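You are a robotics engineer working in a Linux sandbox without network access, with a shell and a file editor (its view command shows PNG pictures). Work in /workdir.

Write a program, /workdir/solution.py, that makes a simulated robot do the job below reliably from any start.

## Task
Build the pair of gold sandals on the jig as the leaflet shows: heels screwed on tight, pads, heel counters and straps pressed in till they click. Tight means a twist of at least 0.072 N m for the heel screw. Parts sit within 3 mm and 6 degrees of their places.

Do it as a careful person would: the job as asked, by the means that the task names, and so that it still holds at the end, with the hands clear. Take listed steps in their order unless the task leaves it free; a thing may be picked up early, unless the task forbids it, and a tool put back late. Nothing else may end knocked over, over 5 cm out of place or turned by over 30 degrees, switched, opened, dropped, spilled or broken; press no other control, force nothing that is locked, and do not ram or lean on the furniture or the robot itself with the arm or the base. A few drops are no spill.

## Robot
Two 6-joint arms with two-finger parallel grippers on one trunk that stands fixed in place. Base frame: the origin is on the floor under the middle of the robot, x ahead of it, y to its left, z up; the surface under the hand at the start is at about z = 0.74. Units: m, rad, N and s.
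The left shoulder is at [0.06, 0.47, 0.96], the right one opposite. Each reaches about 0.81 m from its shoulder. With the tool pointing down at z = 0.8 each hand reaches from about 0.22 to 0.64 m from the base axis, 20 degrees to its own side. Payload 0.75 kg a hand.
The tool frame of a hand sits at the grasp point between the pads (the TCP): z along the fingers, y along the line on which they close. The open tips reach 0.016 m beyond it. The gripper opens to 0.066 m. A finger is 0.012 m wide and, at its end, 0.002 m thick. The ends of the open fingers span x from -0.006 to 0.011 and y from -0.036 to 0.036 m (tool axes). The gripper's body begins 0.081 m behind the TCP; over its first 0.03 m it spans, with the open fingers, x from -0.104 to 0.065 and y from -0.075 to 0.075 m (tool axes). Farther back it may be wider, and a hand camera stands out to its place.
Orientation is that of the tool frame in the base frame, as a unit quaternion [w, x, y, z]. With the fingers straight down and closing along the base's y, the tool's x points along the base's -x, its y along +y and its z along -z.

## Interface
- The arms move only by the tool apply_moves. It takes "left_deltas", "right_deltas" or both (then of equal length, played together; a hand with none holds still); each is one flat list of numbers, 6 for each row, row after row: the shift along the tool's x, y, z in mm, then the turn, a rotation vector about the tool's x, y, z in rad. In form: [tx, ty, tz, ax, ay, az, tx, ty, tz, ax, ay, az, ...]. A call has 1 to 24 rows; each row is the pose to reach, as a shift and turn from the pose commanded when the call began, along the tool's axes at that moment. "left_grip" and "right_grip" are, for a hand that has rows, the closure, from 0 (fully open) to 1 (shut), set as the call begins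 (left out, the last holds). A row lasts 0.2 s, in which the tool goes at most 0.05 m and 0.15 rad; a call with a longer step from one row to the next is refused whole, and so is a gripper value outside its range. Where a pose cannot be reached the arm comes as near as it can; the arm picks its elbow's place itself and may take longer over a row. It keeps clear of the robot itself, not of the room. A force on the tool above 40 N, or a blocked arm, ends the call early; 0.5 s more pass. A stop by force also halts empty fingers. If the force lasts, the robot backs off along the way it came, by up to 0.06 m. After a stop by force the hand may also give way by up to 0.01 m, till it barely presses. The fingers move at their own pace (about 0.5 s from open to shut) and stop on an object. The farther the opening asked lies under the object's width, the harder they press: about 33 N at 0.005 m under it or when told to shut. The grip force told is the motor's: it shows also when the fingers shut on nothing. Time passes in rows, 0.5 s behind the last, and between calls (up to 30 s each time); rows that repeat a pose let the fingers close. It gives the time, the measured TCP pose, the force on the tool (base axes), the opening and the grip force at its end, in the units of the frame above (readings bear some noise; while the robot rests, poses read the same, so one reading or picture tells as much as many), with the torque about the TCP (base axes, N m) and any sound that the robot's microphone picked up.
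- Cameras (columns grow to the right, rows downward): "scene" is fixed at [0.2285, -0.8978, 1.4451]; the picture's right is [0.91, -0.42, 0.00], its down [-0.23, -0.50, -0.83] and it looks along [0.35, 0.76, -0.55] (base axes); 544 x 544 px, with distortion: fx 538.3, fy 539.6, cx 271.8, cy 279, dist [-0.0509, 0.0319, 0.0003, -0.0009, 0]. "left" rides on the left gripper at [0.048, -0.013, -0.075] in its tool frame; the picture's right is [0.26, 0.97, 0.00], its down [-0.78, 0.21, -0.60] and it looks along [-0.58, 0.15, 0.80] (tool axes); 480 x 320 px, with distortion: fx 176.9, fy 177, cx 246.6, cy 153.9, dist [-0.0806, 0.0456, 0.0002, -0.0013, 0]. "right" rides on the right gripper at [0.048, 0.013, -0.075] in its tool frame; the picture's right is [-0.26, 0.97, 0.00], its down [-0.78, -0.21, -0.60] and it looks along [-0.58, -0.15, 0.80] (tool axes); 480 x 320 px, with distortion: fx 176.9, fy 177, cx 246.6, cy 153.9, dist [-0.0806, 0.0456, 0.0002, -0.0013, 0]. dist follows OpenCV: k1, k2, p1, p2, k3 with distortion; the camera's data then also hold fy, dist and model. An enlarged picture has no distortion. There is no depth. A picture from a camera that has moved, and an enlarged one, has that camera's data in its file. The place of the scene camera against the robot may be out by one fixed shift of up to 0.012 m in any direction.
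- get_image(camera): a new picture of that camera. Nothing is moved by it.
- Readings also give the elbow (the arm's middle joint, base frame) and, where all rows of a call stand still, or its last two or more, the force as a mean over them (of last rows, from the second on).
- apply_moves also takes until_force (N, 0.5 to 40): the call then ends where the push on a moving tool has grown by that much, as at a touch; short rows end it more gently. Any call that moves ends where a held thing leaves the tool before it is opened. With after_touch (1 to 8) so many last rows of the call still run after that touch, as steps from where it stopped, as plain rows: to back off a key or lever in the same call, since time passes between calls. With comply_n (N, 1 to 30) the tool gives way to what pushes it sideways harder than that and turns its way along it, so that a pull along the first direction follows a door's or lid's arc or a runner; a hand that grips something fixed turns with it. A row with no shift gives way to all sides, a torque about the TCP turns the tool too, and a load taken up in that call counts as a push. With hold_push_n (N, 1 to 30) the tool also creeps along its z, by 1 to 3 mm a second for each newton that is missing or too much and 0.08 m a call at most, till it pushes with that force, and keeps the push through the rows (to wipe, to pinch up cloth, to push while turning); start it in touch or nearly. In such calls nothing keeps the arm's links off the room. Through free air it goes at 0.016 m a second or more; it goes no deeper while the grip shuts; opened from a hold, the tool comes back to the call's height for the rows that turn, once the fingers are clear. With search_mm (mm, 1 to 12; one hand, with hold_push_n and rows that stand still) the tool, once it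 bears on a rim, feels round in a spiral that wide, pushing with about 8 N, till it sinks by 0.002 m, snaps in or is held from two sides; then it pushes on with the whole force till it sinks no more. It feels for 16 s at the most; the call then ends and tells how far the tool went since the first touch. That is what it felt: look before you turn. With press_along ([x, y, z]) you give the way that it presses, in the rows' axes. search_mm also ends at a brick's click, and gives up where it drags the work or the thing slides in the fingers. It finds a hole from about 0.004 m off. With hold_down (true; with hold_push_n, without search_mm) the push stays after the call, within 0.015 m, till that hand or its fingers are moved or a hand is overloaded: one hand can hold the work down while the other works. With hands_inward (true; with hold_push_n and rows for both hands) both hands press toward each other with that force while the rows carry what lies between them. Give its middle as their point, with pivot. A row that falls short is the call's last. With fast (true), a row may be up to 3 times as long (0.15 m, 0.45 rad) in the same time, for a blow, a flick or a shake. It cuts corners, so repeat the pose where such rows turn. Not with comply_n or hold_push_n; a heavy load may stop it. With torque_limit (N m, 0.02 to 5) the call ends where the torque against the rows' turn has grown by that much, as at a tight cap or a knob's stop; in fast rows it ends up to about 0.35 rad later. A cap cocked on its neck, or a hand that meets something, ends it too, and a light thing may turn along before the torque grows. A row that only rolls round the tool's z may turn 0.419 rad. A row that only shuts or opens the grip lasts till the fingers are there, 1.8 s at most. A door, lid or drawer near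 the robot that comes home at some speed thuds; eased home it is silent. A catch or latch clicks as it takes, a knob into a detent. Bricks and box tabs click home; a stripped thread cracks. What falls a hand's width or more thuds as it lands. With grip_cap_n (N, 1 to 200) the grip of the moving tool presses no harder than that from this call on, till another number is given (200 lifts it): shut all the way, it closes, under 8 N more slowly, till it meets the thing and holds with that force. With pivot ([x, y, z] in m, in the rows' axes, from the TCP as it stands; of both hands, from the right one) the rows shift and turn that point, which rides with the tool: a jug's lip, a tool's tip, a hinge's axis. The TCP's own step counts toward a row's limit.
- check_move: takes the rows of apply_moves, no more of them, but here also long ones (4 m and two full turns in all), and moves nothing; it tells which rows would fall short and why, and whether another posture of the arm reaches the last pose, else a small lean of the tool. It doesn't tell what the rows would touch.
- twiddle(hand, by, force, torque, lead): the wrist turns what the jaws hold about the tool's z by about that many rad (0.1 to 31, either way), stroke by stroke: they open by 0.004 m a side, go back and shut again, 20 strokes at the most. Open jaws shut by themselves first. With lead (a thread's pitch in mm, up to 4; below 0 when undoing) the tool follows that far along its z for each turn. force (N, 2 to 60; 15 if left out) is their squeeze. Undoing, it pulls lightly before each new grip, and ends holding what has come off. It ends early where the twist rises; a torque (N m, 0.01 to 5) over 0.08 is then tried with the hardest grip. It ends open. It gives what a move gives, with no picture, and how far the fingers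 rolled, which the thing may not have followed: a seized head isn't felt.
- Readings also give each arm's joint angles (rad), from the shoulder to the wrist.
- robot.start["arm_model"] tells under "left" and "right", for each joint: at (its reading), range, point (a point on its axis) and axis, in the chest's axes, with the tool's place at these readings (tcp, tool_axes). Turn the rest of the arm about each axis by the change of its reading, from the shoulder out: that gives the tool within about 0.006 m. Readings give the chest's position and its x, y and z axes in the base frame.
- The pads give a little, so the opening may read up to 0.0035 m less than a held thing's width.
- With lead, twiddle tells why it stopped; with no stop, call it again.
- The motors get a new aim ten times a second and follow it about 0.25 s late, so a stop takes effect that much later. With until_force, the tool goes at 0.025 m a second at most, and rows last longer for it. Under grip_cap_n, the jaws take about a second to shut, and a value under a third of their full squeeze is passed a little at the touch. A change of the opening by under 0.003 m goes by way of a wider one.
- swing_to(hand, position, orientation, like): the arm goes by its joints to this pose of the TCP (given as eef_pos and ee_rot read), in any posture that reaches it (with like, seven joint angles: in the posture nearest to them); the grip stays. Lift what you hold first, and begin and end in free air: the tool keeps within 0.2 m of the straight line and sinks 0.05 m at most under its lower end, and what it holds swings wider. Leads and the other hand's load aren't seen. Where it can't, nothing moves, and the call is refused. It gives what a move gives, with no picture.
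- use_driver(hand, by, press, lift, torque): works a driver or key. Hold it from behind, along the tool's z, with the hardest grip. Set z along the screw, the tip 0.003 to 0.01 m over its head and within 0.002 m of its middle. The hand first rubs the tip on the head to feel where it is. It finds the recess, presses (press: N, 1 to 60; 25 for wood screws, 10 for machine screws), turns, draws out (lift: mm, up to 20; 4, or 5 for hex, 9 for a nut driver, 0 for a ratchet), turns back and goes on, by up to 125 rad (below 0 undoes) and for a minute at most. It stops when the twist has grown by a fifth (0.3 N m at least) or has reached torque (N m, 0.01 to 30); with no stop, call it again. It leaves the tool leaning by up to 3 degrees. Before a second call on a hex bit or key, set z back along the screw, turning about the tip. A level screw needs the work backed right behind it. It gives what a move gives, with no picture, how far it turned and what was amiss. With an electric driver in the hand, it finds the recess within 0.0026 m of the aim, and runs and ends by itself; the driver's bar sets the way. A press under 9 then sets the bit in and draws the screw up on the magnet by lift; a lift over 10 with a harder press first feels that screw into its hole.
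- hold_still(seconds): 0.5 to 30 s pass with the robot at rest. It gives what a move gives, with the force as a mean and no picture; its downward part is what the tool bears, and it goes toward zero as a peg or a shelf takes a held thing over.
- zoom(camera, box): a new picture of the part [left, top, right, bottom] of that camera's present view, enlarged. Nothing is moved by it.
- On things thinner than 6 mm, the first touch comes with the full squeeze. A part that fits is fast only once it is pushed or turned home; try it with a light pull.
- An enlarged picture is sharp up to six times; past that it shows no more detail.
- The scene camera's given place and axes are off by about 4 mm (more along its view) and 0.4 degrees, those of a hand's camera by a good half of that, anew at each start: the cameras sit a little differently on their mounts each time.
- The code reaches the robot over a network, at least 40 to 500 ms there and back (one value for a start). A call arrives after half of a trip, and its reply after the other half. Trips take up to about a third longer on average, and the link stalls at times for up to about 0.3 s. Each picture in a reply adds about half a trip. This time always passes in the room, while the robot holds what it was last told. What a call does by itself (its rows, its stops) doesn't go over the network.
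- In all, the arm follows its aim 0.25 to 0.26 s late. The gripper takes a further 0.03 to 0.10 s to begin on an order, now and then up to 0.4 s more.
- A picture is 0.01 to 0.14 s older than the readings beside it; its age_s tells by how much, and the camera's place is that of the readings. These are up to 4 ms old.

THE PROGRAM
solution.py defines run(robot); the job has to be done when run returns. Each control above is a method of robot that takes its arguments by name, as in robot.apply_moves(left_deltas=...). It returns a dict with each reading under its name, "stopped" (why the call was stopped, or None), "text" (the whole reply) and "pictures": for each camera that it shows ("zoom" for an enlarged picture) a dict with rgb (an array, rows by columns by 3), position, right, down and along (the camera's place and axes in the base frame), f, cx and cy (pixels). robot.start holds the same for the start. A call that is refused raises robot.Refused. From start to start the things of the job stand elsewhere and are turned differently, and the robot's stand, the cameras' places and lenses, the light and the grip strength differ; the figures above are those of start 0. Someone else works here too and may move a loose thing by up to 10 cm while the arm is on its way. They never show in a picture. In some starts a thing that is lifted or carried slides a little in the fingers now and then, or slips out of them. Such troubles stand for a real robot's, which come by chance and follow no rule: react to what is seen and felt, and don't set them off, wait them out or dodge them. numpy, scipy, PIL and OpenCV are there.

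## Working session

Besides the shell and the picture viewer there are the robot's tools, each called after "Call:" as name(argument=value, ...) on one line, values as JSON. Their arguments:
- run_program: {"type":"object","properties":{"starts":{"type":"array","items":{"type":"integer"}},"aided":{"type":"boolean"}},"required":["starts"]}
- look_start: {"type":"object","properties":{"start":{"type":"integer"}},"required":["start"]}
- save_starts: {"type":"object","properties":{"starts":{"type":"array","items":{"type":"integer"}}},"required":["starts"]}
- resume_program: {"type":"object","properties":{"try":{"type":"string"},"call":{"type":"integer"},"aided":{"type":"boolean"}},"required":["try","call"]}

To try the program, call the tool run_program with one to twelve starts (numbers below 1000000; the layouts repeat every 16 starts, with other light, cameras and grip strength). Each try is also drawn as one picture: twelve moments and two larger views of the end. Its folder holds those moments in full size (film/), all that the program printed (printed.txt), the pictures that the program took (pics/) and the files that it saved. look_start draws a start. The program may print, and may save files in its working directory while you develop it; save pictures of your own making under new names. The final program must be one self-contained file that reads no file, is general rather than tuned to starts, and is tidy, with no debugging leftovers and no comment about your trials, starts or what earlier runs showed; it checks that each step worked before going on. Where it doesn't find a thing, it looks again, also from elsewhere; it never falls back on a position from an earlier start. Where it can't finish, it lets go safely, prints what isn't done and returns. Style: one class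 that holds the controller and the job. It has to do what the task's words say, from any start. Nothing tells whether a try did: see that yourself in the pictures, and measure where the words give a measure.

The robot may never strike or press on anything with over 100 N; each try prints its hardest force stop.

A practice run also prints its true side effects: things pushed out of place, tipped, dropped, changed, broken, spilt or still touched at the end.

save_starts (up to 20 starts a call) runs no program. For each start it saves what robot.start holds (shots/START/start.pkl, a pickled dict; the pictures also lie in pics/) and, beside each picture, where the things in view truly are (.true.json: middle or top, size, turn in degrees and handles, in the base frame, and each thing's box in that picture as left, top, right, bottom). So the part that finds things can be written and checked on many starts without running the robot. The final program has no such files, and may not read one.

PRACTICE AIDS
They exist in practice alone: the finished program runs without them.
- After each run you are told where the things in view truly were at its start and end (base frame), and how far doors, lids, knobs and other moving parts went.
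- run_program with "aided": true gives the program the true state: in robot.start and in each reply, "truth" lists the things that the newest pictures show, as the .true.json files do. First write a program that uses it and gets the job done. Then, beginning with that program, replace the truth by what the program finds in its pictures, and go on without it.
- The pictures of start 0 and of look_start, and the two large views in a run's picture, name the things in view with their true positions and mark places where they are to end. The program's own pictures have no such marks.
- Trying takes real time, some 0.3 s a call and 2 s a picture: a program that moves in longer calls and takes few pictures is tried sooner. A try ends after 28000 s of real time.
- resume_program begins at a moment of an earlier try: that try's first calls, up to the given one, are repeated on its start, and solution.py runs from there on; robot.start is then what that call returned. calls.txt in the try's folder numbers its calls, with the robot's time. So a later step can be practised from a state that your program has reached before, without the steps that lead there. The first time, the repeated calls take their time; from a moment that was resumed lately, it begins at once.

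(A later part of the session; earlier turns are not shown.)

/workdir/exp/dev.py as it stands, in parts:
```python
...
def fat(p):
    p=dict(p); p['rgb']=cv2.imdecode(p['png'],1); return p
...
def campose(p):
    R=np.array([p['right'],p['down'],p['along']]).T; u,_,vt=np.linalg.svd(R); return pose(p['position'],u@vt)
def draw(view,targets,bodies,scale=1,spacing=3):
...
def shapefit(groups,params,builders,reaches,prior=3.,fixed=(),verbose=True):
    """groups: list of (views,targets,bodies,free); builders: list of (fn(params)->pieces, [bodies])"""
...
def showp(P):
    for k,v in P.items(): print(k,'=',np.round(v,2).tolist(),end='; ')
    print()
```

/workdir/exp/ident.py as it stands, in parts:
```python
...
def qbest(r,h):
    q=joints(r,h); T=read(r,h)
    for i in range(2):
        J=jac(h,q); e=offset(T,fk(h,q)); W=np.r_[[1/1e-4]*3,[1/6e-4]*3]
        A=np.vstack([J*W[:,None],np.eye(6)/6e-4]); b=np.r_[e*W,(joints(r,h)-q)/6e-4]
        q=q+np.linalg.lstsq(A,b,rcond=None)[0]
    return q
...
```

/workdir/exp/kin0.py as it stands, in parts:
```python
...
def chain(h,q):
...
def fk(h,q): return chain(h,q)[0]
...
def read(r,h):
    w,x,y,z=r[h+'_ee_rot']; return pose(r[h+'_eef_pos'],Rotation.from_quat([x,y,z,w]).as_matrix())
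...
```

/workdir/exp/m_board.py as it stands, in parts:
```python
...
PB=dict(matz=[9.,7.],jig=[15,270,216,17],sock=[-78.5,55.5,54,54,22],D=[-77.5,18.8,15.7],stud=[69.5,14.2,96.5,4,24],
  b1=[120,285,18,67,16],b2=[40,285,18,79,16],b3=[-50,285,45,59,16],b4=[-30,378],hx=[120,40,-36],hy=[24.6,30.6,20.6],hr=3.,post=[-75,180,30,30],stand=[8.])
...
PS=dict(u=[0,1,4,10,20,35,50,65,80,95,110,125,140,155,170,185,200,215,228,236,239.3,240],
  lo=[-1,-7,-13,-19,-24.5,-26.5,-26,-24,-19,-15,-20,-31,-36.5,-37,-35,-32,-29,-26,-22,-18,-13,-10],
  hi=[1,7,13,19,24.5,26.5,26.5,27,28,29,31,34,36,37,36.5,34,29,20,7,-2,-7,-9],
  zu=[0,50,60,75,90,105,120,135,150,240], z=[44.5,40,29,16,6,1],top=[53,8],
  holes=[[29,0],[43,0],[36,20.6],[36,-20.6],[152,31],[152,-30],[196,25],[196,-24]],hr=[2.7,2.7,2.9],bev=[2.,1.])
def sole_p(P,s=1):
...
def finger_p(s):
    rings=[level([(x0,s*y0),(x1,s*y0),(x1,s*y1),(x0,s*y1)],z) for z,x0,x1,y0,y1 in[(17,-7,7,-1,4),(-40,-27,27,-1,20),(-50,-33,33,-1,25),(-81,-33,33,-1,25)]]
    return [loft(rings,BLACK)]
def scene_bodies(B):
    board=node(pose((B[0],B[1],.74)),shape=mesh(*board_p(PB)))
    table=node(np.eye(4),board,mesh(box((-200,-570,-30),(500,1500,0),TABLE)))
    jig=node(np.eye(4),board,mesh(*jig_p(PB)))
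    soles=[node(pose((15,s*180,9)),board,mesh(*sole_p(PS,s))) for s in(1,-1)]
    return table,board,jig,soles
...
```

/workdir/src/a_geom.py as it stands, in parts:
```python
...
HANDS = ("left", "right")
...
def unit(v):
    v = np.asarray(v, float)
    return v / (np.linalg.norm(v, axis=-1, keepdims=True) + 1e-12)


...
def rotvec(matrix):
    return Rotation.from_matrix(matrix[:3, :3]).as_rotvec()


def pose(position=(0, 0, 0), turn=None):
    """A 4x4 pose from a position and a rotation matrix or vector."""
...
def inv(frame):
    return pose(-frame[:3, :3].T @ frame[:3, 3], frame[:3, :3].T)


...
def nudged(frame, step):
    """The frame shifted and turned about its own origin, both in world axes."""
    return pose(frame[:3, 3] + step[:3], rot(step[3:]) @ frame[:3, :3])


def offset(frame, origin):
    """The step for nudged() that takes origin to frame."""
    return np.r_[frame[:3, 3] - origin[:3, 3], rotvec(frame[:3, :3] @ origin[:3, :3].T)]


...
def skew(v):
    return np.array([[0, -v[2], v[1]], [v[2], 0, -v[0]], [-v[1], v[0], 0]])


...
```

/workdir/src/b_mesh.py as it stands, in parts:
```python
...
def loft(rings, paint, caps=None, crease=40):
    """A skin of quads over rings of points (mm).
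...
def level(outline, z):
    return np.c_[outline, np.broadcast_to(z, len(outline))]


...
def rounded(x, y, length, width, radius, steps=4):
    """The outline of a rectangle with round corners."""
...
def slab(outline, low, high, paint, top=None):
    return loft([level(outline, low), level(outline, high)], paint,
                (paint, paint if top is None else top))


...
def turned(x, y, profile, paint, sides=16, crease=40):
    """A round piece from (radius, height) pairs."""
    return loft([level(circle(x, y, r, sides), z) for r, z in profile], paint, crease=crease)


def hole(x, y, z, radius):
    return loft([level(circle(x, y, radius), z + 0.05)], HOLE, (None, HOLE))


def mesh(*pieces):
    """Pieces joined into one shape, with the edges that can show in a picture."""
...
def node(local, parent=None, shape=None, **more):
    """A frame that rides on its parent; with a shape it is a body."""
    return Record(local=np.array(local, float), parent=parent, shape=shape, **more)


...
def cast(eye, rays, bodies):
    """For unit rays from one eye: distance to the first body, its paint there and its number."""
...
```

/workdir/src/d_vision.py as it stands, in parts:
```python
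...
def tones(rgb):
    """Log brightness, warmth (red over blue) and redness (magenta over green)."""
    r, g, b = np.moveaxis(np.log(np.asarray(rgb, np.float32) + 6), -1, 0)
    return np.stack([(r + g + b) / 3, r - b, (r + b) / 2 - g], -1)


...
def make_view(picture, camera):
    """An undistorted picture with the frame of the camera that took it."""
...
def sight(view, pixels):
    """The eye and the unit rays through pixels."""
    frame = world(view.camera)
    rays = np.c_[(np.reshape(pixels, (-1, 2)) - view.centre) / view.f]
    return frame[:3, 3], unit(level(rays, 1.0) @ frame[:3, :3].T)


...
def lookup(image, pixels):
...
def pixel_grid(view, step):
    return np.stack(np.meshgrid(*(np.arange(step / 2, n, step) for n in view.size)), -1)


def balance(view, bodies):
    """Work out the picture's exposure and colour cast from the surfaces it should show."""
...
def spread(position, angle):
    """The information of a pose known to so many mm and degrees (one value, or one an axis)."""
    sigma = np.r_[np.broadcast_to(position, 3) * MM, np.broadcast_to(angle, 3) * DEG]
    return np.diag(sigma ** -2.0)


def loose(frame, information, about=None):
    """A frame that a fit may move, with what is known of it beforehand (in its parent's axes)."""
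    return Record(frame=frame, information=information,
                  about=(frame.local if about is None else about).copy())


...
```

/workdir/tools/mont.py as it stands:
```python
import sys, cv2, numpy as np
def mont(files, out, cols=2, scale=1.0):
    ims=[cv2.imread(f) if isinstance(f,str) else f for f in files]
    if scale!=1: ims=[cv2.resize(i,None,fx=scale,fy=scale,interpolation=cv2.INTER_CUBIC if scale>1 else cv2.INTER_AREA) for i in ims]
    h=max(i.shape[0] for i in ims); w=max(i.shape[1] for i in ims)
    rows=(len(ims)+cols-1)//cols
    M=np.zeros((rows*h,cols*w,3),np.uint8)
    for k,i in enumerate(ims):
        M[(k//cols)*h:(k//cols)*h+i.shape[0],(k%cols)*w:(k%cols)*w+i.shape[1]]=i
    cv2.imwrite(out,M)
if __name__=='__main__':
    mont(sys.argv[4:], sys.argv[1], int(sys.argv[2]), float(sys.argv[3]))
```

View /workdir/tmp/a.png

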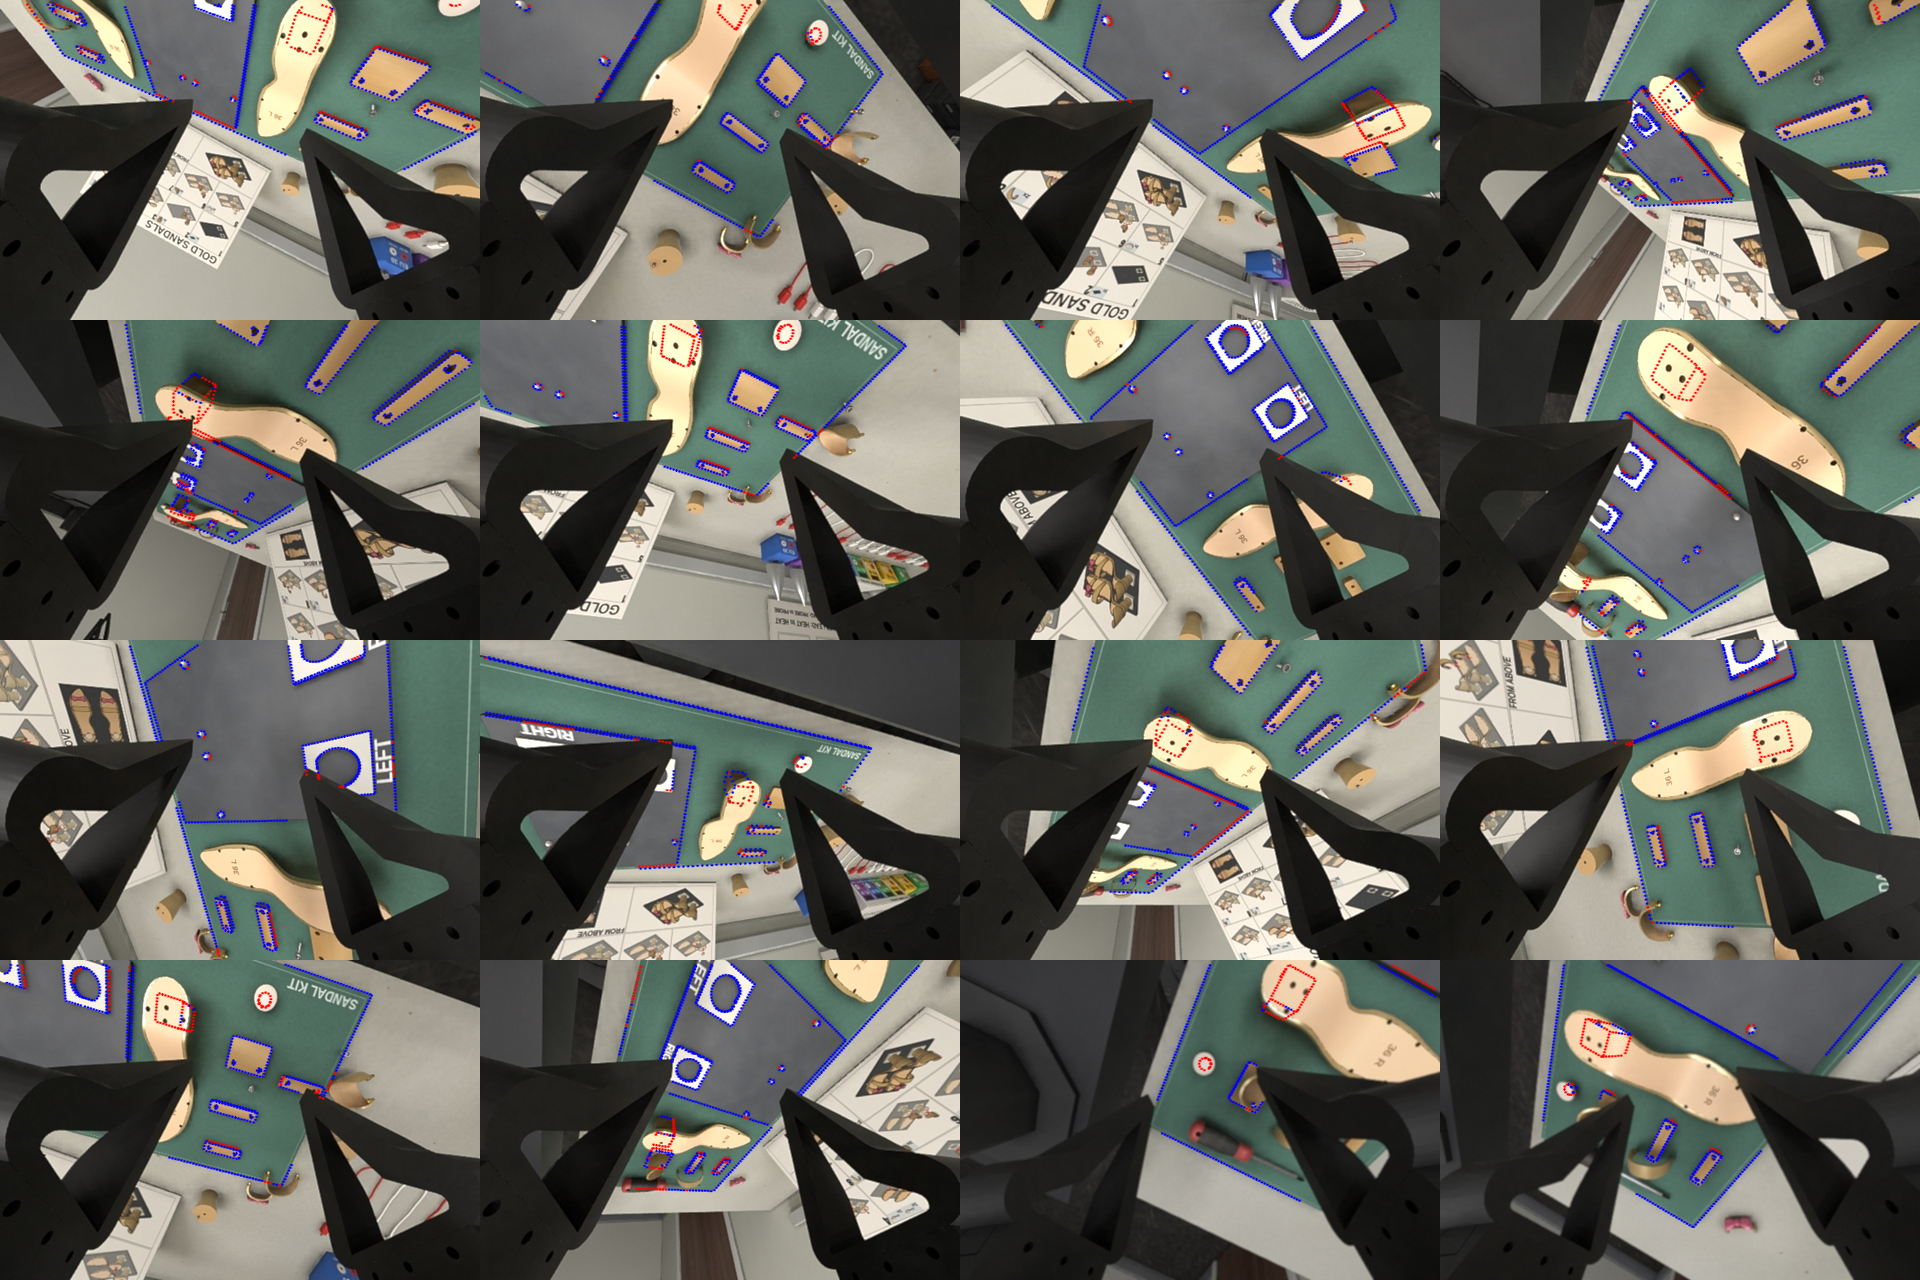

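```bash
cd /workdir/exp && sed -i 's/pose((15,s\*180,9))/pose((.015,s*.18,.009))/' m_board.py && export OMP_NUM_THREADS=1 && python3 m_board.py | awk '{print}' > ../tmp/o.txt; sed -n '1,4p;30,32p' ../tmp/o.txt; cat > m_board2.py <<'EOF'
from m_board import *
from kin0 import read
cams=pickle.load(open('../tmp/cams.pkl','rb')); k=0
groups=[];bb=[];jj=[];sl=[];sr=[];meta=[]
for s in(10,5,7):
    log=pickle.load(open(f'../runs/005_start{s}/log.pkl','rb'))
    B=[t for t in log['truth'] if 'board' in t['name']][0]['centre']
    table,board,jig,soles=scene_bodies(B); T=[board,jig]+soles
    pads=[node(pose((-.125,t*.285,.017)),board,mesh(turned(0,0,[(14.5,0),(14.5,8)],WHITE))) for t in(1,-1)]
    bb.append(board);jj.append(jig);sl.append(soles[0]);sr.append(soles[1]); fs=[loose(b,spread(.02,.01)) for b in soles]
    for h,r,pics in [('scene',None,log['scene'])]+log['views']:
        c0=campose(pics[0]); cam=node(cams[k][2]); k+=1; views=[make_view(fat(p),cam) for p in pics[1:]]; bodies=[table]+T+pads
        if r:
            tool=node(inv(c0)@read(r,h),cam); bodies+=[node(pose((0,k*.033,0)),tool,mesh(*finger_p(k))) for k in(1,-1)]
        for v in views: balance(v,bodies)
        groups.append((views,T,bodies,[loose(cam,spread(10,3))]+fs)); meta.append((s,h,r,c0,cam))
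P={**PB,**PS}; P['hr']=3.; P['shr']=PS['hr']
def so(s): return lambda P:sole_p({**P,'hr':P['shr']},s)
tr=shapefit(groups,P,[(board_p,bb),(jig_p,jj),(so(1),sl),(so(-1),sr)],(10,6,4,4),fixed=('u','zu'))
showp(P)
for b in sl+sr: print(offset(b.local,np.eye(4))*1e3)
pickle.dump((P,[(s,h,r,c0,cam.local) for s,h,r,c0,cam in meta]),open('../tmp/board.pkl','wb'))
mont([draw(groups[g][0][v],groups[g][1],groups[g][2],2,4) for g,v in[(3,1),(5,0),(9,1),(15,1)]],'../tmp/a.png',2)
# colours
C={}
for g in groups:
    for v in g[0]:
        px=pixel_grid(v,12).reshape(-1,2); p=cast(*sight(v,px),g[2])[1]; rgb=lookup(v.smooth,px); t=tones(rgb)-v.white
        for k in np.unique(p): C.setdefault(k,[]).append(t[(p==k)&(rgb.max(1)<250)])
for k,v in sorted(C.items()):
    v=np.vstack(v); print(k,len(v),np.median(v,0),(np.percentile(v,90,0)-np.percentile(v,10,0))/2.56)
EOF
time python3 m_board2.py
```

```text
10 scene 0.39 [-6.63 -1.56 -8.83 -0.1  -0.33  0.13] [0.92 0.71 0.61 0.6 ] 0.6 0.2
10 left 0.19 [ 1.93 -0.1  -3.6   2.6  -1.72 -2.25] [0.87 0.79 0.7  0.62] 0.3 0.1
10 left 0.12 [ 2.96 -1.96 -4.4   1.91 -0.28 -2.27] [0.84 0.72 0.59 0.  ] 0.3 0.1
10 left 0.15 [ 1.05  2.1  -3.99  2.31 -1.7  -1.97] [0.89 0.79 0.68 0.36] 0.3 0.1
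5 scene 0.29 [  0.27  -2.74 -11.85  -0.25  -0.39   0.21] [0.59 0.64 0.17 0.61] 0.5 0.3
5 left 0.21 [-1.26  5.32 -0.78 -0.92  0.47 -1.12] [0.89 0.83 0.66 0.81] 0.3 0.1
5 left 0.20 [-1.69  5.74 -0.72 -1.04  1.04 -0.92] [0.87 0.91 0.73 0.92] 0.3 0.1
reach 10 rms 0.782 sure 0.710 n 143197
reach 6 rms 0.602 sure 0.664 n 142980
reach 4 rms 0.462 sure 0.649 n 156208
reach 4 rms 0.480 sure 0.639 n 144952
matz = [9.0, 8.99]; jig = [15.25, 267.75, 213.51, 17.63]; sock = [-75.96, 55.06, 53.31, 53.39, 22.94]; D = [-76.04, 18.78, 16.12]; stud = [70.1, 14.19, 95.8, 3.26, 24.94]; b1 = [120.43, 285.31, 17.89, 67.05, 16.8]; b2 = [40.25, 285.3, 17.94, 78.78, 16.83]; b3 = [-48.98, 285.27, 45.93, 58.88, 16.97]; b4 = [-29.87, 375.26]; hx = [120.35, 40.19, -34.96]; hy = [24.46, 30.55, 20.54]; hr = 2.86; post = [-75.98, 180.27, 28.65, 26.92]; stand = [9.48]; u = [0.0, 1.0, 4.0, 10.0, 20.0, 35.0, 50.0, 65.0, 80.0, 95.0, 110.0, 125.0, 140.0, 155.0, 170.0, 185.0, 200.0, 215.0, 228.0, 236.0, 239.3, 240.0]; lo = [-1.35, -7.41, -13.57, -20.39, -25.13, -26.76, -26.3, -24.94, -19.91, -18.0, -22.7, -30.32, -35.36, -36.74, -35.15, -33.26, -30.19, -26.6, -24.58, -18.73, -15.12, -9.95]; hi = [-0.51, 7.49, 13.61, 20.83, 25.44, 27.09, 26.5, 26.71, 28.31, 30.17, 31.86, 33.67, 35.27, 36.91, 35.23, 33.61, 30.55, 23.15, 12.58, 2.19, -4.84, -7.57]; zu = [0.0, 50.0, 60.0, 75.0, 90.0, 105.0, 120.0, 135.0, 150.0, 240.0]; z = [44.7, 38.23, 27.48, 15.63, 5.66, 0.68]; top = [53.27, 8.45]; holes = [[28.98, 0.09], [42.99, 0.08], [35.97, 20.61], [35.99, -20.42], [153.07, 30.66], [153.04, -30.46], [197.11, 24.6], [197.12, -24.39]]; bev = [4.11, 0.87]; shr = [2.61, 2.61, 2.55]; 
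[ 14.99 179.99   9.02   0.03  -0.01   0.04]
[ 14.99 179.97   8.97  -0.01  -0.26  -0.08]
[ 14.99 179.99   8.99  -0.04  -0.07  -0.06]
[  14.99 -180.05    9.02    0.08   -0.21    0.07]
[  14.99 -179.97    8.99   -0.05   -0.06   -0.08]
[  15.02 -180.03    9.02   -0.04    0.09   -0.15]
0 50793 [-0.01 -0.02 -0.  ] [0.2  0.04 0.02]
1 96678 [-0.56 -0.32 -0.2 ] [0.18 0.09 0.05]
2 42016 [-0.56 -0.15  0.04] [0.09 0.03 0.02]
3 4290 [ 0.22 -0.05  0.02] [0.42 0.03 0.02]
4 7176 [-0.18  0.41 -0.07] [0.23 0.09 0.02]
5 11330 [ 0.18  0.21 -0.01] [0.38 0.14 0.02]
6 4069 [-0.27  0.28 -0.08] [0.43 0.18 0.06]
11 469 [-1.05  0.45 -0.09] [0.48 0.36 0.06]
12 2303 [-1.1  0.4 -0.1] [0.32 0.27 0.06]
14 67550 [-1.55 -0.04 -0.01] [0.74 0.07 0.03]
15 40572 [-1.22 -0.07 -0.  ] [0.66 0.07 0.02]
real	0m23.794s
user	0m22.914s
sys	0m0.831s
```

View /workdir/tmp/a.png

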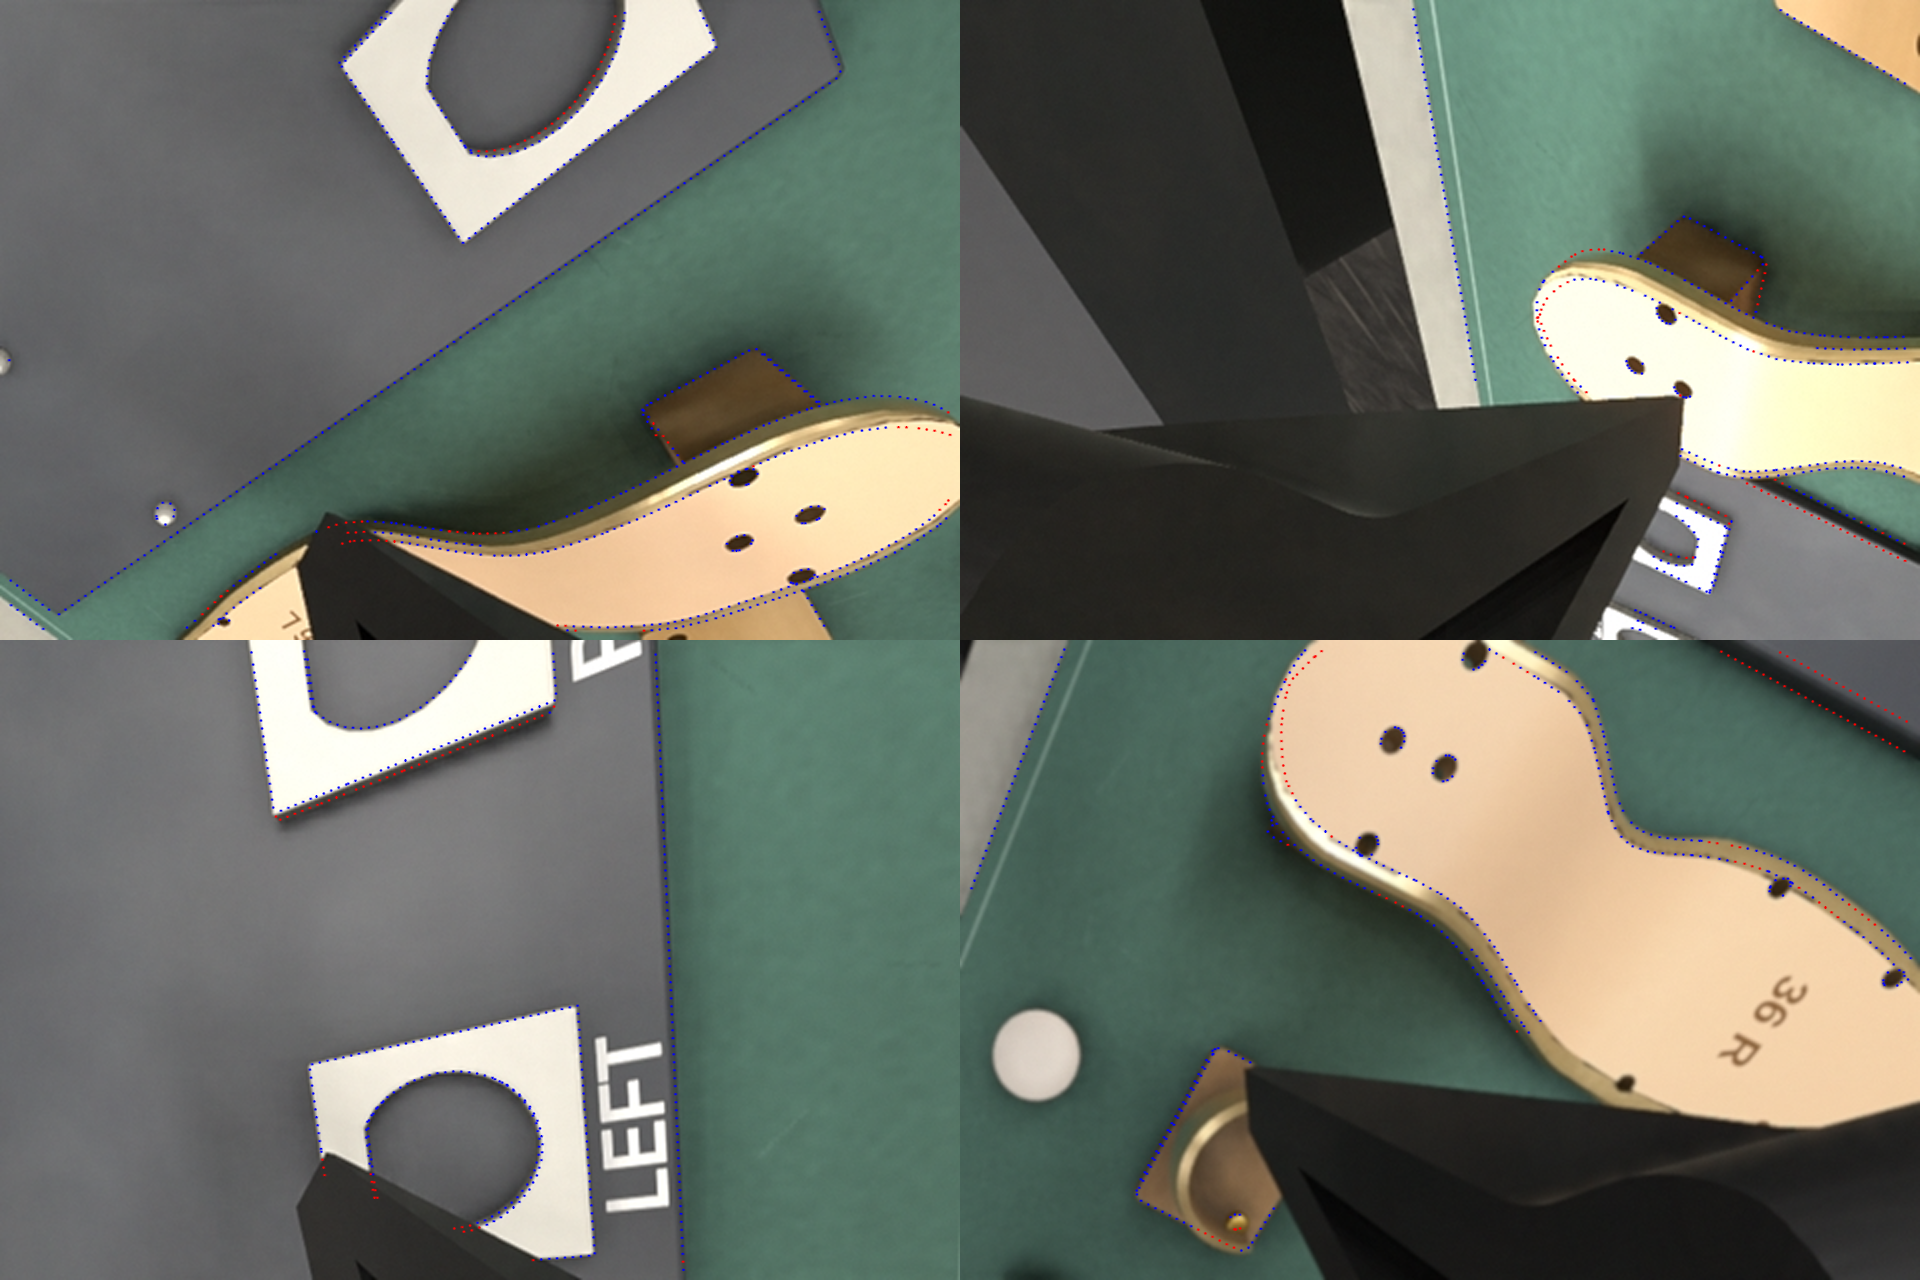

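```bash
cd /workdir/exp && export OMP_NUM_THREADS=1 && cat > pixc.py <<'EOF'
from dev import *
log=pickle.load(open(f'../runs/005_start7/log.pkl','rb'))
for pics in [log['scene']]+[v[2] for v in log['views'][:3]]:
    a=fat(pics[0]); out=[]
    for p in pics[1:6]:
        b=fat(p); k=b['f']/a['f']; h,w=b['rgb'].shape[:2]
        u,v=np.meshgrid(np.arange(w),np.arange(h)); U=((u+.5-b['cx'])/k+a['cx']-.5).astype('f4'); V=((v+.5-b['cy'])/k+a['cy']-.5).astype('f4')
        A=cv2.remap(a['rgb'][...,0],U,V,cv2.INTER_CUBIC).astype('f4'); Bm=cv2.GaussianBlur(b['rgb'][...,0].astype('f4'),(0,0),k*.5)
        _,M=cv2.findTransformECC(Bm,A,np.eye(2,3,dtype='f4'),cv2.MOTION_TRANSLATION); out.append(M[:,2]/k/(1-1/k))
    print(np.array(out).ravel())
EOF
python3 pixc.py; cat > kcal.py <<'EOF'
from dev import *
from kin0 import *
from ident import qbest
P,meta=pickle.load(open('../tmp/board.pkl','rb'))
def grav(h,q):
    T,ax,pt=chain(h,q); m=[(.8,pt[1]+(pt[2]-pt[1])*.7,2),(.75,pt[2]+(pt[3]-pt[2])*.65,3),(.75,T[:3,3]-T[:3,2]*.11-T[:3,0]*.02,6)]
    t=np.zeros(6)
    for mass,c,n in m: t[:n]+=np.sum(ax*np.cross(c-pt,[0,0,-9.81*mass]),1)[:n]
    return t
def feats(h,q,c0,mode):
    T,ax,pt=chain(h,q); J=np.vstack([np.cross(ax,c0[:3,3]-pt).T,ax.T]); g=grav(h,q)
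    R=T[:3,:3]; M=np.zeros((6,6)); M[:3,:3]=R; M[3:,3:]=R
    Bs=np.eye(6); Bs[:3,3:]=-skew(c0[:3,3]-pt[0])
    A=[J*.03,M*([.003]*3+[.004]*3),Bs*([.002]*3+[.002]*3)]
    if mode>=1: A+=[J*g*[0,.003,.003,.01,.01,.01]]
    if mode>=2: A+=[J*np.tanh(g/.03)*.01]
    if mode>=3: A+=[J*np.sin(q)*.01,J*np.cos(q)*.01]
    if mode>=4: A+=[J*np.sin(2*q)*.005,J*np.cos(2*q)*.005]
    return np.hstack(A)
W=np.r_[[1/3e-4]*3,[1/1e-3]*3]
if __name__=='__main__':
  for s in(10,5,7):
    for h in HANDS:
      M=[(qbest(r,h),c0,c) for ss,hh,r,c0,c in meta if ss==s and hh==h]
      for mode in(0,1,2,3,4):
        x=None
        A0=[feats(h,q,c0,mode) for q,c0,c in M]; x=np.zeros(A0[0].shape[1])
        for it in range(3):
            A=[];b=[]
            for (q,c0,c),a in zip(M,A0):
                dq=np.linalg.solve(a[:,:6]/.03,a[:,:6]@x[:6]+a[:,18:]@x[18:])
                c1=fk(h,q+dq)@inv(fk(h,q))@c0; c1=nudged(c1,a[:,6:18]@x[6:18])
                A.append(a*W[:,None]); b.append(offset(c,c1)*W)
            A=np.vstack(A);b=np.concatenate(b); N=np.linalg.inv(A.T@A+np.eye(len(x))); x=x+N@(A.T@b-x)
        loo=np.array([np.linalg.solve(np.eye(6)-A[i:i+6]@N@A[i:i+6].T,b[i:i+6]) for i in range(0,len(b),6)])/W*1e3
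        print(s,h,mode,'loo',np.sqrt((loo**2).mean(0)), *(('off',x[:6]*30,'cam',x[6:9]*3,'flex',x[18:24]*[0,3,3,10,10,10],'bl',x[24:30]*10) if mode==2 else ()))
EOF
python3 kcal.py
```

```text
[ 0.19 -0.08  0.05 -0.03  0.09 -0.67 -0.04 -0.43 -0.09 -0.95]
[-0.1   0.16  0.16  0.18  0.17  0.12]
[-0.29  0.25  0.01  0.12  0.1   0.12]
[0.14 0.22 0.18 0.21 0.11 0.35]
10 left 0 loo [0.59 0.43 0.46 1.38 2.15 0.98]
10 left 1 loo [0.59 0.43 0.48 1.54 2.2  1.11]
10 left 2 loo [0.59 0.42 0.49 1.71 2.22 1.15] off [  8.3    9.91  -4.29 -27.47  14.87 -25.04] cam [-1.96 -2.76  0.57] flex [ 0.   -0.23  0.95  0.75  1.23 -3.49] bl [ 0.    1.1  -0.48 -0.66 -0.55  0.49]
10 left 3 loo [0.59 0.45 0.54 1.83 2.06 1.13]
10 left 4 loo [0.62 0.49 0.53 1.83 2.42 1.34]
10 right 0 loo [0.8  0.36 0.43 2.26 1.83 1.37]
10 right 1 loo [0.81 0.41 0.44 2.06 1.92 1.42]
10 right 2 loo [0.8  0.42 0.45 2.07 2.09 1.5 ] off [-16.29  -1.41   1.5   57.79  65.14  -9.31] cam [ 3.16  1.5  -1.46] flex [ 0.    0.27  0.04  4.6  -5.95 -5.11] bl [ 0.   -0.16  0.17 -0.61 -0.03 -0.19]
10 right 3 loo [0.85 0.44 0.44 2.18 2.16 1.52]
10 right 4 loo [0.87 0.45 0.47 2.29 2.42 1.73]
5 left 0 loo [0.23 0.24 0.25 0.81 0.53 0.44]
5 left 1 loo [0.24 0.25 0.26 0.77 0.54 0.41]
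5 left 2 loo [0.23 0.26 0.27 0.79 0.56 0.46] off [ -9.88  -0.55   1.36  37.77   3.68 -43.1 ] cam [ 0.58 -0.54  0.16] flex [0.   0.1  0.   0.75 0.2  1.36] bl [ 0.   -0.06  0.15 -0.14  0.18  0.41]
5 left 3 loo [0.22 0.24 0.3  0.81 0.56 0.65]
5 left 4 loo [0.24 0.25 0.32 0.81 0.55 0.69]
5 right 0 loo [0.59 0.32 0.41 1.05 1.75 0.83]
5 right 1 loo [0.57 0.33 0.41 1.12 1.81 0.86]
5 right 2 loo [0.58 0.34 0.42 1.   1.72 0.89] off [  3.64   2.67   0.81 -14.28  38.47  49.94] cam [-3.54 -1.05  2.25] flex [  0.    -0.38   0.65  -4.42 -10.77  -7.96] bl [ 0.    0.3   0.09  0.99  0.84 -0.2 ]
5 right 3 loo [0.63 0.29 0.44 1.01 1.59 1.58]
5 right 4 loo [0.7  0.28 0.43 1.03 1.79 2.25]
7 left 0 loo [0.44 0.28 0.44 0.8  2.21 0.5 ]
7 left 1 loo [0.45 0.28 0.45 0.75 2.21 0.54]
7 left 2 loo [0.44 0.28 0.46 1.04 2.28 0.65] off [  2.87   0.02  -1.68  -8.51  -5.51 -17.88] cam [-1.05 -0.65  0.35] flex [ 0.    0.1  -0.56 -5.67  3.39 -3.53] bl [ 0.    0.   -0.19  0.08 -0.85 -0.35]
7 left 3 loo [0.5  0.32 0.65 1.03 2.27 1.18]
7 left 4 loo [0.52 0.42 0.7  0.99 2.01 1.32]
7 right 0 loo [0.43 0.6  0.29 0.83 1.61 0.97]
7 right 1 loo [0.44 0.63 0.3  1.1  1.58 1.  ]
7 right 2 loo [0.42 0.62 0.3  1.07 1.7  1.04] off [-30.18  -0.15  -8.78 109.74  -5.46  64.13] cam [-1.3  -0.01  3.71] flex [ 0.   -0.09  1.78  1.88  1.35  0.39] bl [ 0.   -0.02 -0.98  0.43 -0.62 -0.7 ]
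7 right 3 loo [0.47 0.63 0.37 2.05 2.02 1.58]
7 right 4 loo [0.68 0.66 0.48 4.89 3.35 9.33]
```

```bash
cd /workdir/exp && export OMP_NUM_THREADS=1
cat > m_board3.py <<'EOF'
from m_board import *
from kin0 import read
P,meta=pickle.load(open('../tmp/board.pkl','rb'))
def bevelled(x,y,l,w,r,z0,z1,b,side,top):
    return loft([level(rounded(x,y,l-2*i,w-2*i,max(r-i,.1),3),z) for i,z in((0,z0),(0,z1-b),(.29*b,z1-.29*b),(b,z1))],[side,top,top],(None,top),crease=80)
def board_p(P):
    l,w=P['mat']; o=rounded(0,0,l,w,0,1); z=9; h=P['bh'][0]
    out=[loft([level(o,0),level(o,z)],[BROWN],(None,MAT))]
    for s in(1,-1):
        for k,n in enumerate(('b1','b2','b3')):
            x,y,l,w,_=P[n]; y=285; x=[120,40,x][k]; out.append(slab(rounded(x,s*y,l,w,P['bh'][1]),z,h,BROWN,WOOD))
            out+=[hole([120,40,P['hx'][2]][k],s*y+t*P['hy'][k],h,P['hr']) for t in(1,-1)]
        x,y,l,w=P['post']; out.append(slab(rounded(x,s*y,l,w,2,3),z,54,BROWN,WOOD))
        out.append(turned(-125,s*285,[(P['stand'][0],z),(P['stand'][0],17)],BROWN))
    x,y=-30,375; _,_,l,w,_=P['b1']; out.append(slab(rounded(x,y,l,w,P['bh'][1]),z,h,BROWN,WOOD)); out+=[hole(x,y+t*P['hy'][0],h,P['hr']) for t in(1,-1)]
    return out
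j0=jig_p
def jig_p(P):
    o=j0(P); x,l,w,z=P['jig']; o[0]=bevelled(15,0,l,w,2,9,z,P['jb'][0],JIG,JIG); return o
def sole_p(P,s=1):
    U=np.array(P['u']); th=lambda v:np.arccos(1-v/120)
    u=np.r_[.15,1.2,3.3,6.5,11,17,24,32,np.arange(42,213,8.5),220,227,232,236,238.5,239.8]
    lo=CubicSpline(th(U),P['lo'])(th(u)); hi=CubicSpline(th(U),P['hi'])(th(u))
    o=np.r_[np.c_[u-120,lo],np.c_[u-120,hi][::-1]]; t=unit(unit(np.roll(o,-1,0)-o)+unit(o-np.roll(o,1,0))); n=t@[[0,1],[-1,0]]
    t0,t1=P['top']; Z=PchipInterpolator(P['zu'],np.r_[t0-8,t0-8,P['z'],t1-8,t1-8])
    ins=np.interp(o[:,0]+120,[0,10,30,200,230,240],P['ins'])[:,None]
    rings=[]
    for i,h in((P['bev'][0],0),(0,P['bev'][1]),(0,P['bev'][2]),(ins,8)):
        r=o+n*i; rings.append(level(r*[1,s],Z(r[:,0]+120)+h))
    out=[loft(rings,GOLD,(GOLD,CREAM),crease=85)]
    out+=[hole(x-120,s*y,t0 if k<4 else t1,P['shr'][min(k,2)]) for k,(x,y) in enumerate(P['holes'])]
    return out
if __name__=='__main__':
  P.update(mat=[340,840],bh=[17,3],jb=[1.5],ins=[2,3,4,4,2,1],bev=[1,1,7]); P['jig']=[15,270,216,17]
  import d_vision
  d_vision.PIXEL_MIDDLE=float(sys.argv[1])
  k=0;groups=[];bb=[];jj=[];sl=[];sr=[];m2=[]
  for s in(10,5,7):
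    log=pickle.load(open(f'../runs/005_start{s}/log.pkl','rb'))
    B=[t for t in log['truth'] if 'board' in t['name']][0]['centre']
    table,board,jig,soles=scene_bodies(B); T=[board,jig]+soles
    pads=[node(pose((-.125,t*.285,.017)),board,mesh(turned(0,0,[(14.5,0),(14.5,8)],WHITE))) for t in(1,-1)]
    bb.append(board);jj.append(jig);sl.append(soles[0]);sr.append(soles[1]); fs=[loose(b,spread(.02,.01)) for b in soles]
    for h,r,pics in [('scene',None,log['scene'])]+log['views']:
        c0=campose(pics[0]); cam=node(meta[k][4]); k+=1; views=[make_view(fat(p),cam) for p in pics]; bodies=[table]+T+pads
        if r:
            tool=node(inv(c0)@read(r,h),cam); bodies+=[node(pose((0.003,k*.033,0)),tool,mesh(*finger_p(k))) for k in(1,-1)]
        for v in views: balance(v,bodies)
        groups.append((views,T,bodies,[loose(cam,spread(10,3))]+fs)); m2.append((s,h,r,c0,cam))
  tr=shapefit(groups,P,[(board_p,bb),(jig_p,jj),(lambda P:sole_p(P,1),sl),(lambda P:sole_p(P,-1),sr)],(6,4,4,4),fixed=('u','zu'))
  if sys.argv[1]=='0.5':
    showp(P)
    pickle.dump((P,[(s,h,r,c0,cam.local) for s,h,r,c0,cam in m2]),open('../tmp/board3.pkl','wb'))
    for h in HANDS:
      for s in(10,5,7):
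        M=np.array([inv(read(r,h))@c0 for ss,hh,r,c0,c in m2 if hh==h and ss==s]).mean(0); print(h,M[:3,3]*1e3,rotvec(M)*1e3)
EOF
python3 m_board3.py 0 | tail -1 & python3 m_board3.py 0.5; wait; sed -i 's/board.pkl/board3.pkl/; s/for mode in(0,1,2,3,4)/for mode in(0,)/' kcal.py; python3 kcal.py
```

```text
reach 4 rms 0.421 sure 0.693 n 183095
reach 6 rms 0.523 sure 0.715 n 185467
reach 4 rms 0.426 sure 0.690 n 184667
reach 4 rms 0.406 sure 0.698 n 183410
reach 4 rms 0.413 sure 0.695 n 182870
matz = [9.0, 8.99]; jig = [15.0, 270.03, 214.92, 22.17]; sock = [-75.9, 54.99, 53.53, 53.66, 22.45]; D = [-75.95, 18.68, 16.12]; stud = [69.8, 14.21, 95.79, 3.15, 24.81]; b1 = [120.43, 285.31, 17.84, 67.15, 16.8]; b2 = [40.25, 285.3, 17.92, 78.85, 16.83]; b3 = [-48.97, 285.27, 45.9, 58.84, 16.97]; b4 = [-29.87, 375.26]; hx = [120.35, 40.19, -34.98]; hy = [24.36, 30.5, 20.51]; hr = 2.84; post = [-75.87, 180.07, 28.59, 27.4]; stand = [9.77]; u = [0.0, 1.0, 4.0, 10.0, 20.0, 35.0, 50.0, 65.0, 80.0, 95.0, 110.0, 125.0, 140.0, 155.0, 170.0, 185.0, 200.0, 215.0, 228.0, 236.0, 239.3, 240.0]; lo = [-1.07, -6.26, -14.11, -19.9, -24.76, -26.73, -26.35, -25.19, -20.26, -18.25, -23.19, -31.09, -35.75, -36.97, -35.65, -34.16, -30.79, -26.07, -23.32, -17.81, -14.04, -11.97]; hi = [1.54, 6.23, 14.27, 20.06, 24.86, 26.88, 26.35, 26.6, 28.33, 30.29, 31.93, 33.86, 35.69, 36.96, 35.76, 34.13, 30.8, 22.41, 10.01, -0.94, -7.44, -9.06]; zu = [0.0, 50.0, 60.0, 75.0, 90.0, 105.0, 120.0, 135.0, 150.0, 240.0]; z = [44.4, 37.95, 27.17, 15.28, 5.37, 0.26]; top = [52.85, 8.16]; holes = [[29.0, 0.02], [43.0, 0.02], [35.98, 20.51], [36.02, -20.47], [152.95, 30.51], [152.94, -30.57], [196.95, 24.46], [196.94, -24.52]]; bev = [0.79, 6.53, 6.89]; shr = [2.58, 2.58, 2.53]; mat = [339.19, 838.91]; bh = [16.77, 3.48];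 jb = [9.49]; ins = [-0.52, 2.79, 3.71, 5.47, 0.38, -0.3]; 
left [ 47.83 -13.39 -74.02] [-543.06 -418.9  1263.61]
left [ 46.94 -12.82 -74.25] [-545.46 -419.45 1264.76]
left [ 46.68 -11.8  -74.  ] [-543.9  -417.89 1265.17]
right [ 48.25  12.62 -74.51] [-447.86 -582.92 1758.53]
right [ 47.95  12.27 -74.82] [-448.94 -582.66 1758.64]
right [ 47.06  11.83 -74.73] [-448.36 -581.39 1760.01]
10 left 0 loo [0.43 0.29 0.37 0.87 1.7  0.87]
10 right 0 loo [0.62 0.5  0.53 2.51 1.87 1.19]
5 left 0 loo [0.28 0.29 0.28 1.2  0.66 0.7 ]
5 right 0 loo [0.3  0.46 0.36 1.38 1.51 0.75]
7 left 0 loo [0.25 0.24 0.26 0.7  1.23 0.48]
7 right 0 loo [0.35 0.63 0.3  0.97 1.81 1.26]
```

```bash
cd /workdir/exp && export OMP_NUM_THREADS=1 && python3 - <<'EOF'
from dev import *
from kin0 import *
for s in (0,1,2,5,7,10):
    r=pickle.load(open(f'../shots/{s}/start.pkl','rb'))
    for h in HANDS:
        M=inv(read(r,h))@campose(r['pictures'][h]); print(s,h,M[:3,3]*1e3,rotvec(M)*1e3,r['chest position'])
P,meta=pickle.load(open('../tmp/board3.pkl','rb'))
for s,h,r,c0,c in meta:
    if s==7 and h=='left':
        M=inv(read(r,h))@c0; print(M[:3,3]*1e3,rotvec(M)*1e3, read(r,h)[:3,:3]@(M[:3,3]-[.0483,-.0129,-.0748])*1e3)
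EOF
```

```text
0 left [ 48.45 -13.5  -74.33] [-545.28 -419.4  1264.23] [-0.0001, 0.0, 0.96]
0 right [ 48.05  12.85 -74.85] [-448.49 -583.44 1758.32] [-0.0001, 0.0, 0.96]
1 left [ 46.64 -11.21 -74.13] [-541.47 -419.02 1263.87] [0.0, -0.0, 0.96]
1 right [ 46.52  12.2  -74.22] [-446.21 -584.29 1757.66] [0.0, -0.0, 0.96]
2 left [ 48.97 -11.4  -74.1 ] [-545.57 -419.2  1266.73] [-0.0001, -0.0, 0.9599]
2 right [ 47.07  13.7  -74.44] [-450.08 -585.1  1761.58] [-0.0001, -0.0, 0.9599]
5 left [ 46.97 -13.65 -74.67] [-544.48 -419.65 1262.28] [0.0, 0.0001, 0.96]
5 right [ 48.27  12.15 -74.49] [-450.25 -586.08 1758.71] [0.0, 0.0001, 0.96]
7 left [ 45.89 -12.81 -74.19] [-544.44 -417.82 1265.06] [0.0001, 0.0001, 0.96]
7 right [ 47.42  11.65 -73.94] [-447.94 -582.62 1759.46] [0.0001, 0.0001, 0.96]
10 left [ 47.87 -13.95 -74.26] [-541.89 -418.78 1262.39] [0.0001, 0.0, 0.9599]
10 right [ 48.55  12.94 -74.75] [-446.25 -583.62 1758.52] [0.0001, 0.0, 0.9599]
[ 46.62 -11.11 -73.94] [-542.41 -418.5  1265.65] [ 2.49 -0.28 -0.69]
[ 46.98 -11.22 -73.54] [-544.12 -417.71 1265.34] [ 2.13 -0.81 -0.98]
[ 46.29 -12.17 -73.93] [-543.41 -417.09 1265.73] [ 2.27  0.18 -0.36]
[ 46.02 -13.9  -74.01] [-545.58 -417.82 1264.53] [ 2.37  0.37 -1.03]
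[ 45.84 -12.21 -74.04] [-544.07 -416.8  1265.15] [ 2.49  0.3  -0.91]
[ 46.1  -12.21 -73.73] [-544.07 -418.41 1264.96] [ 2.39  0.43 -0.72]
[ 47.08 -10.69 -73.89] [-543.06 -417.94 1263.65] [ 2.55 -0.5  -0.67]
[ 46.4  -11.44 -74.09] [-542.85 -416.38 1264.2 ] [ 2.31 -0.72 -0.63]
[ 47.3  -10.49 -74.66] [-542.75 -417.46 1264.5 ] [ 2.44 -0.54 -0.77]
[ 47.8  -10.96 -74.21] [-544.32 -417.31 1266.87] [ 1.98 -0.43 -0.49]
[ 46.02 -12.89 -73.98] [-545.45 -418.45 1264.59] [ 2.03  0.36 -1.27]
[ 46.46 -11.89 -73.49] [-543.58 -419.46 1264.88] [ 2.38  0.26 -0.63]
[ 48.04 -10.62 -74.73] [-543.58 -417.96 1265.91] [ 2.15 -0.36 -0.71]
[ 46.63 -13.44 -73.71] [-545.3  -419.13 1266.36] [ 1.63  0.82 -0.97]
```

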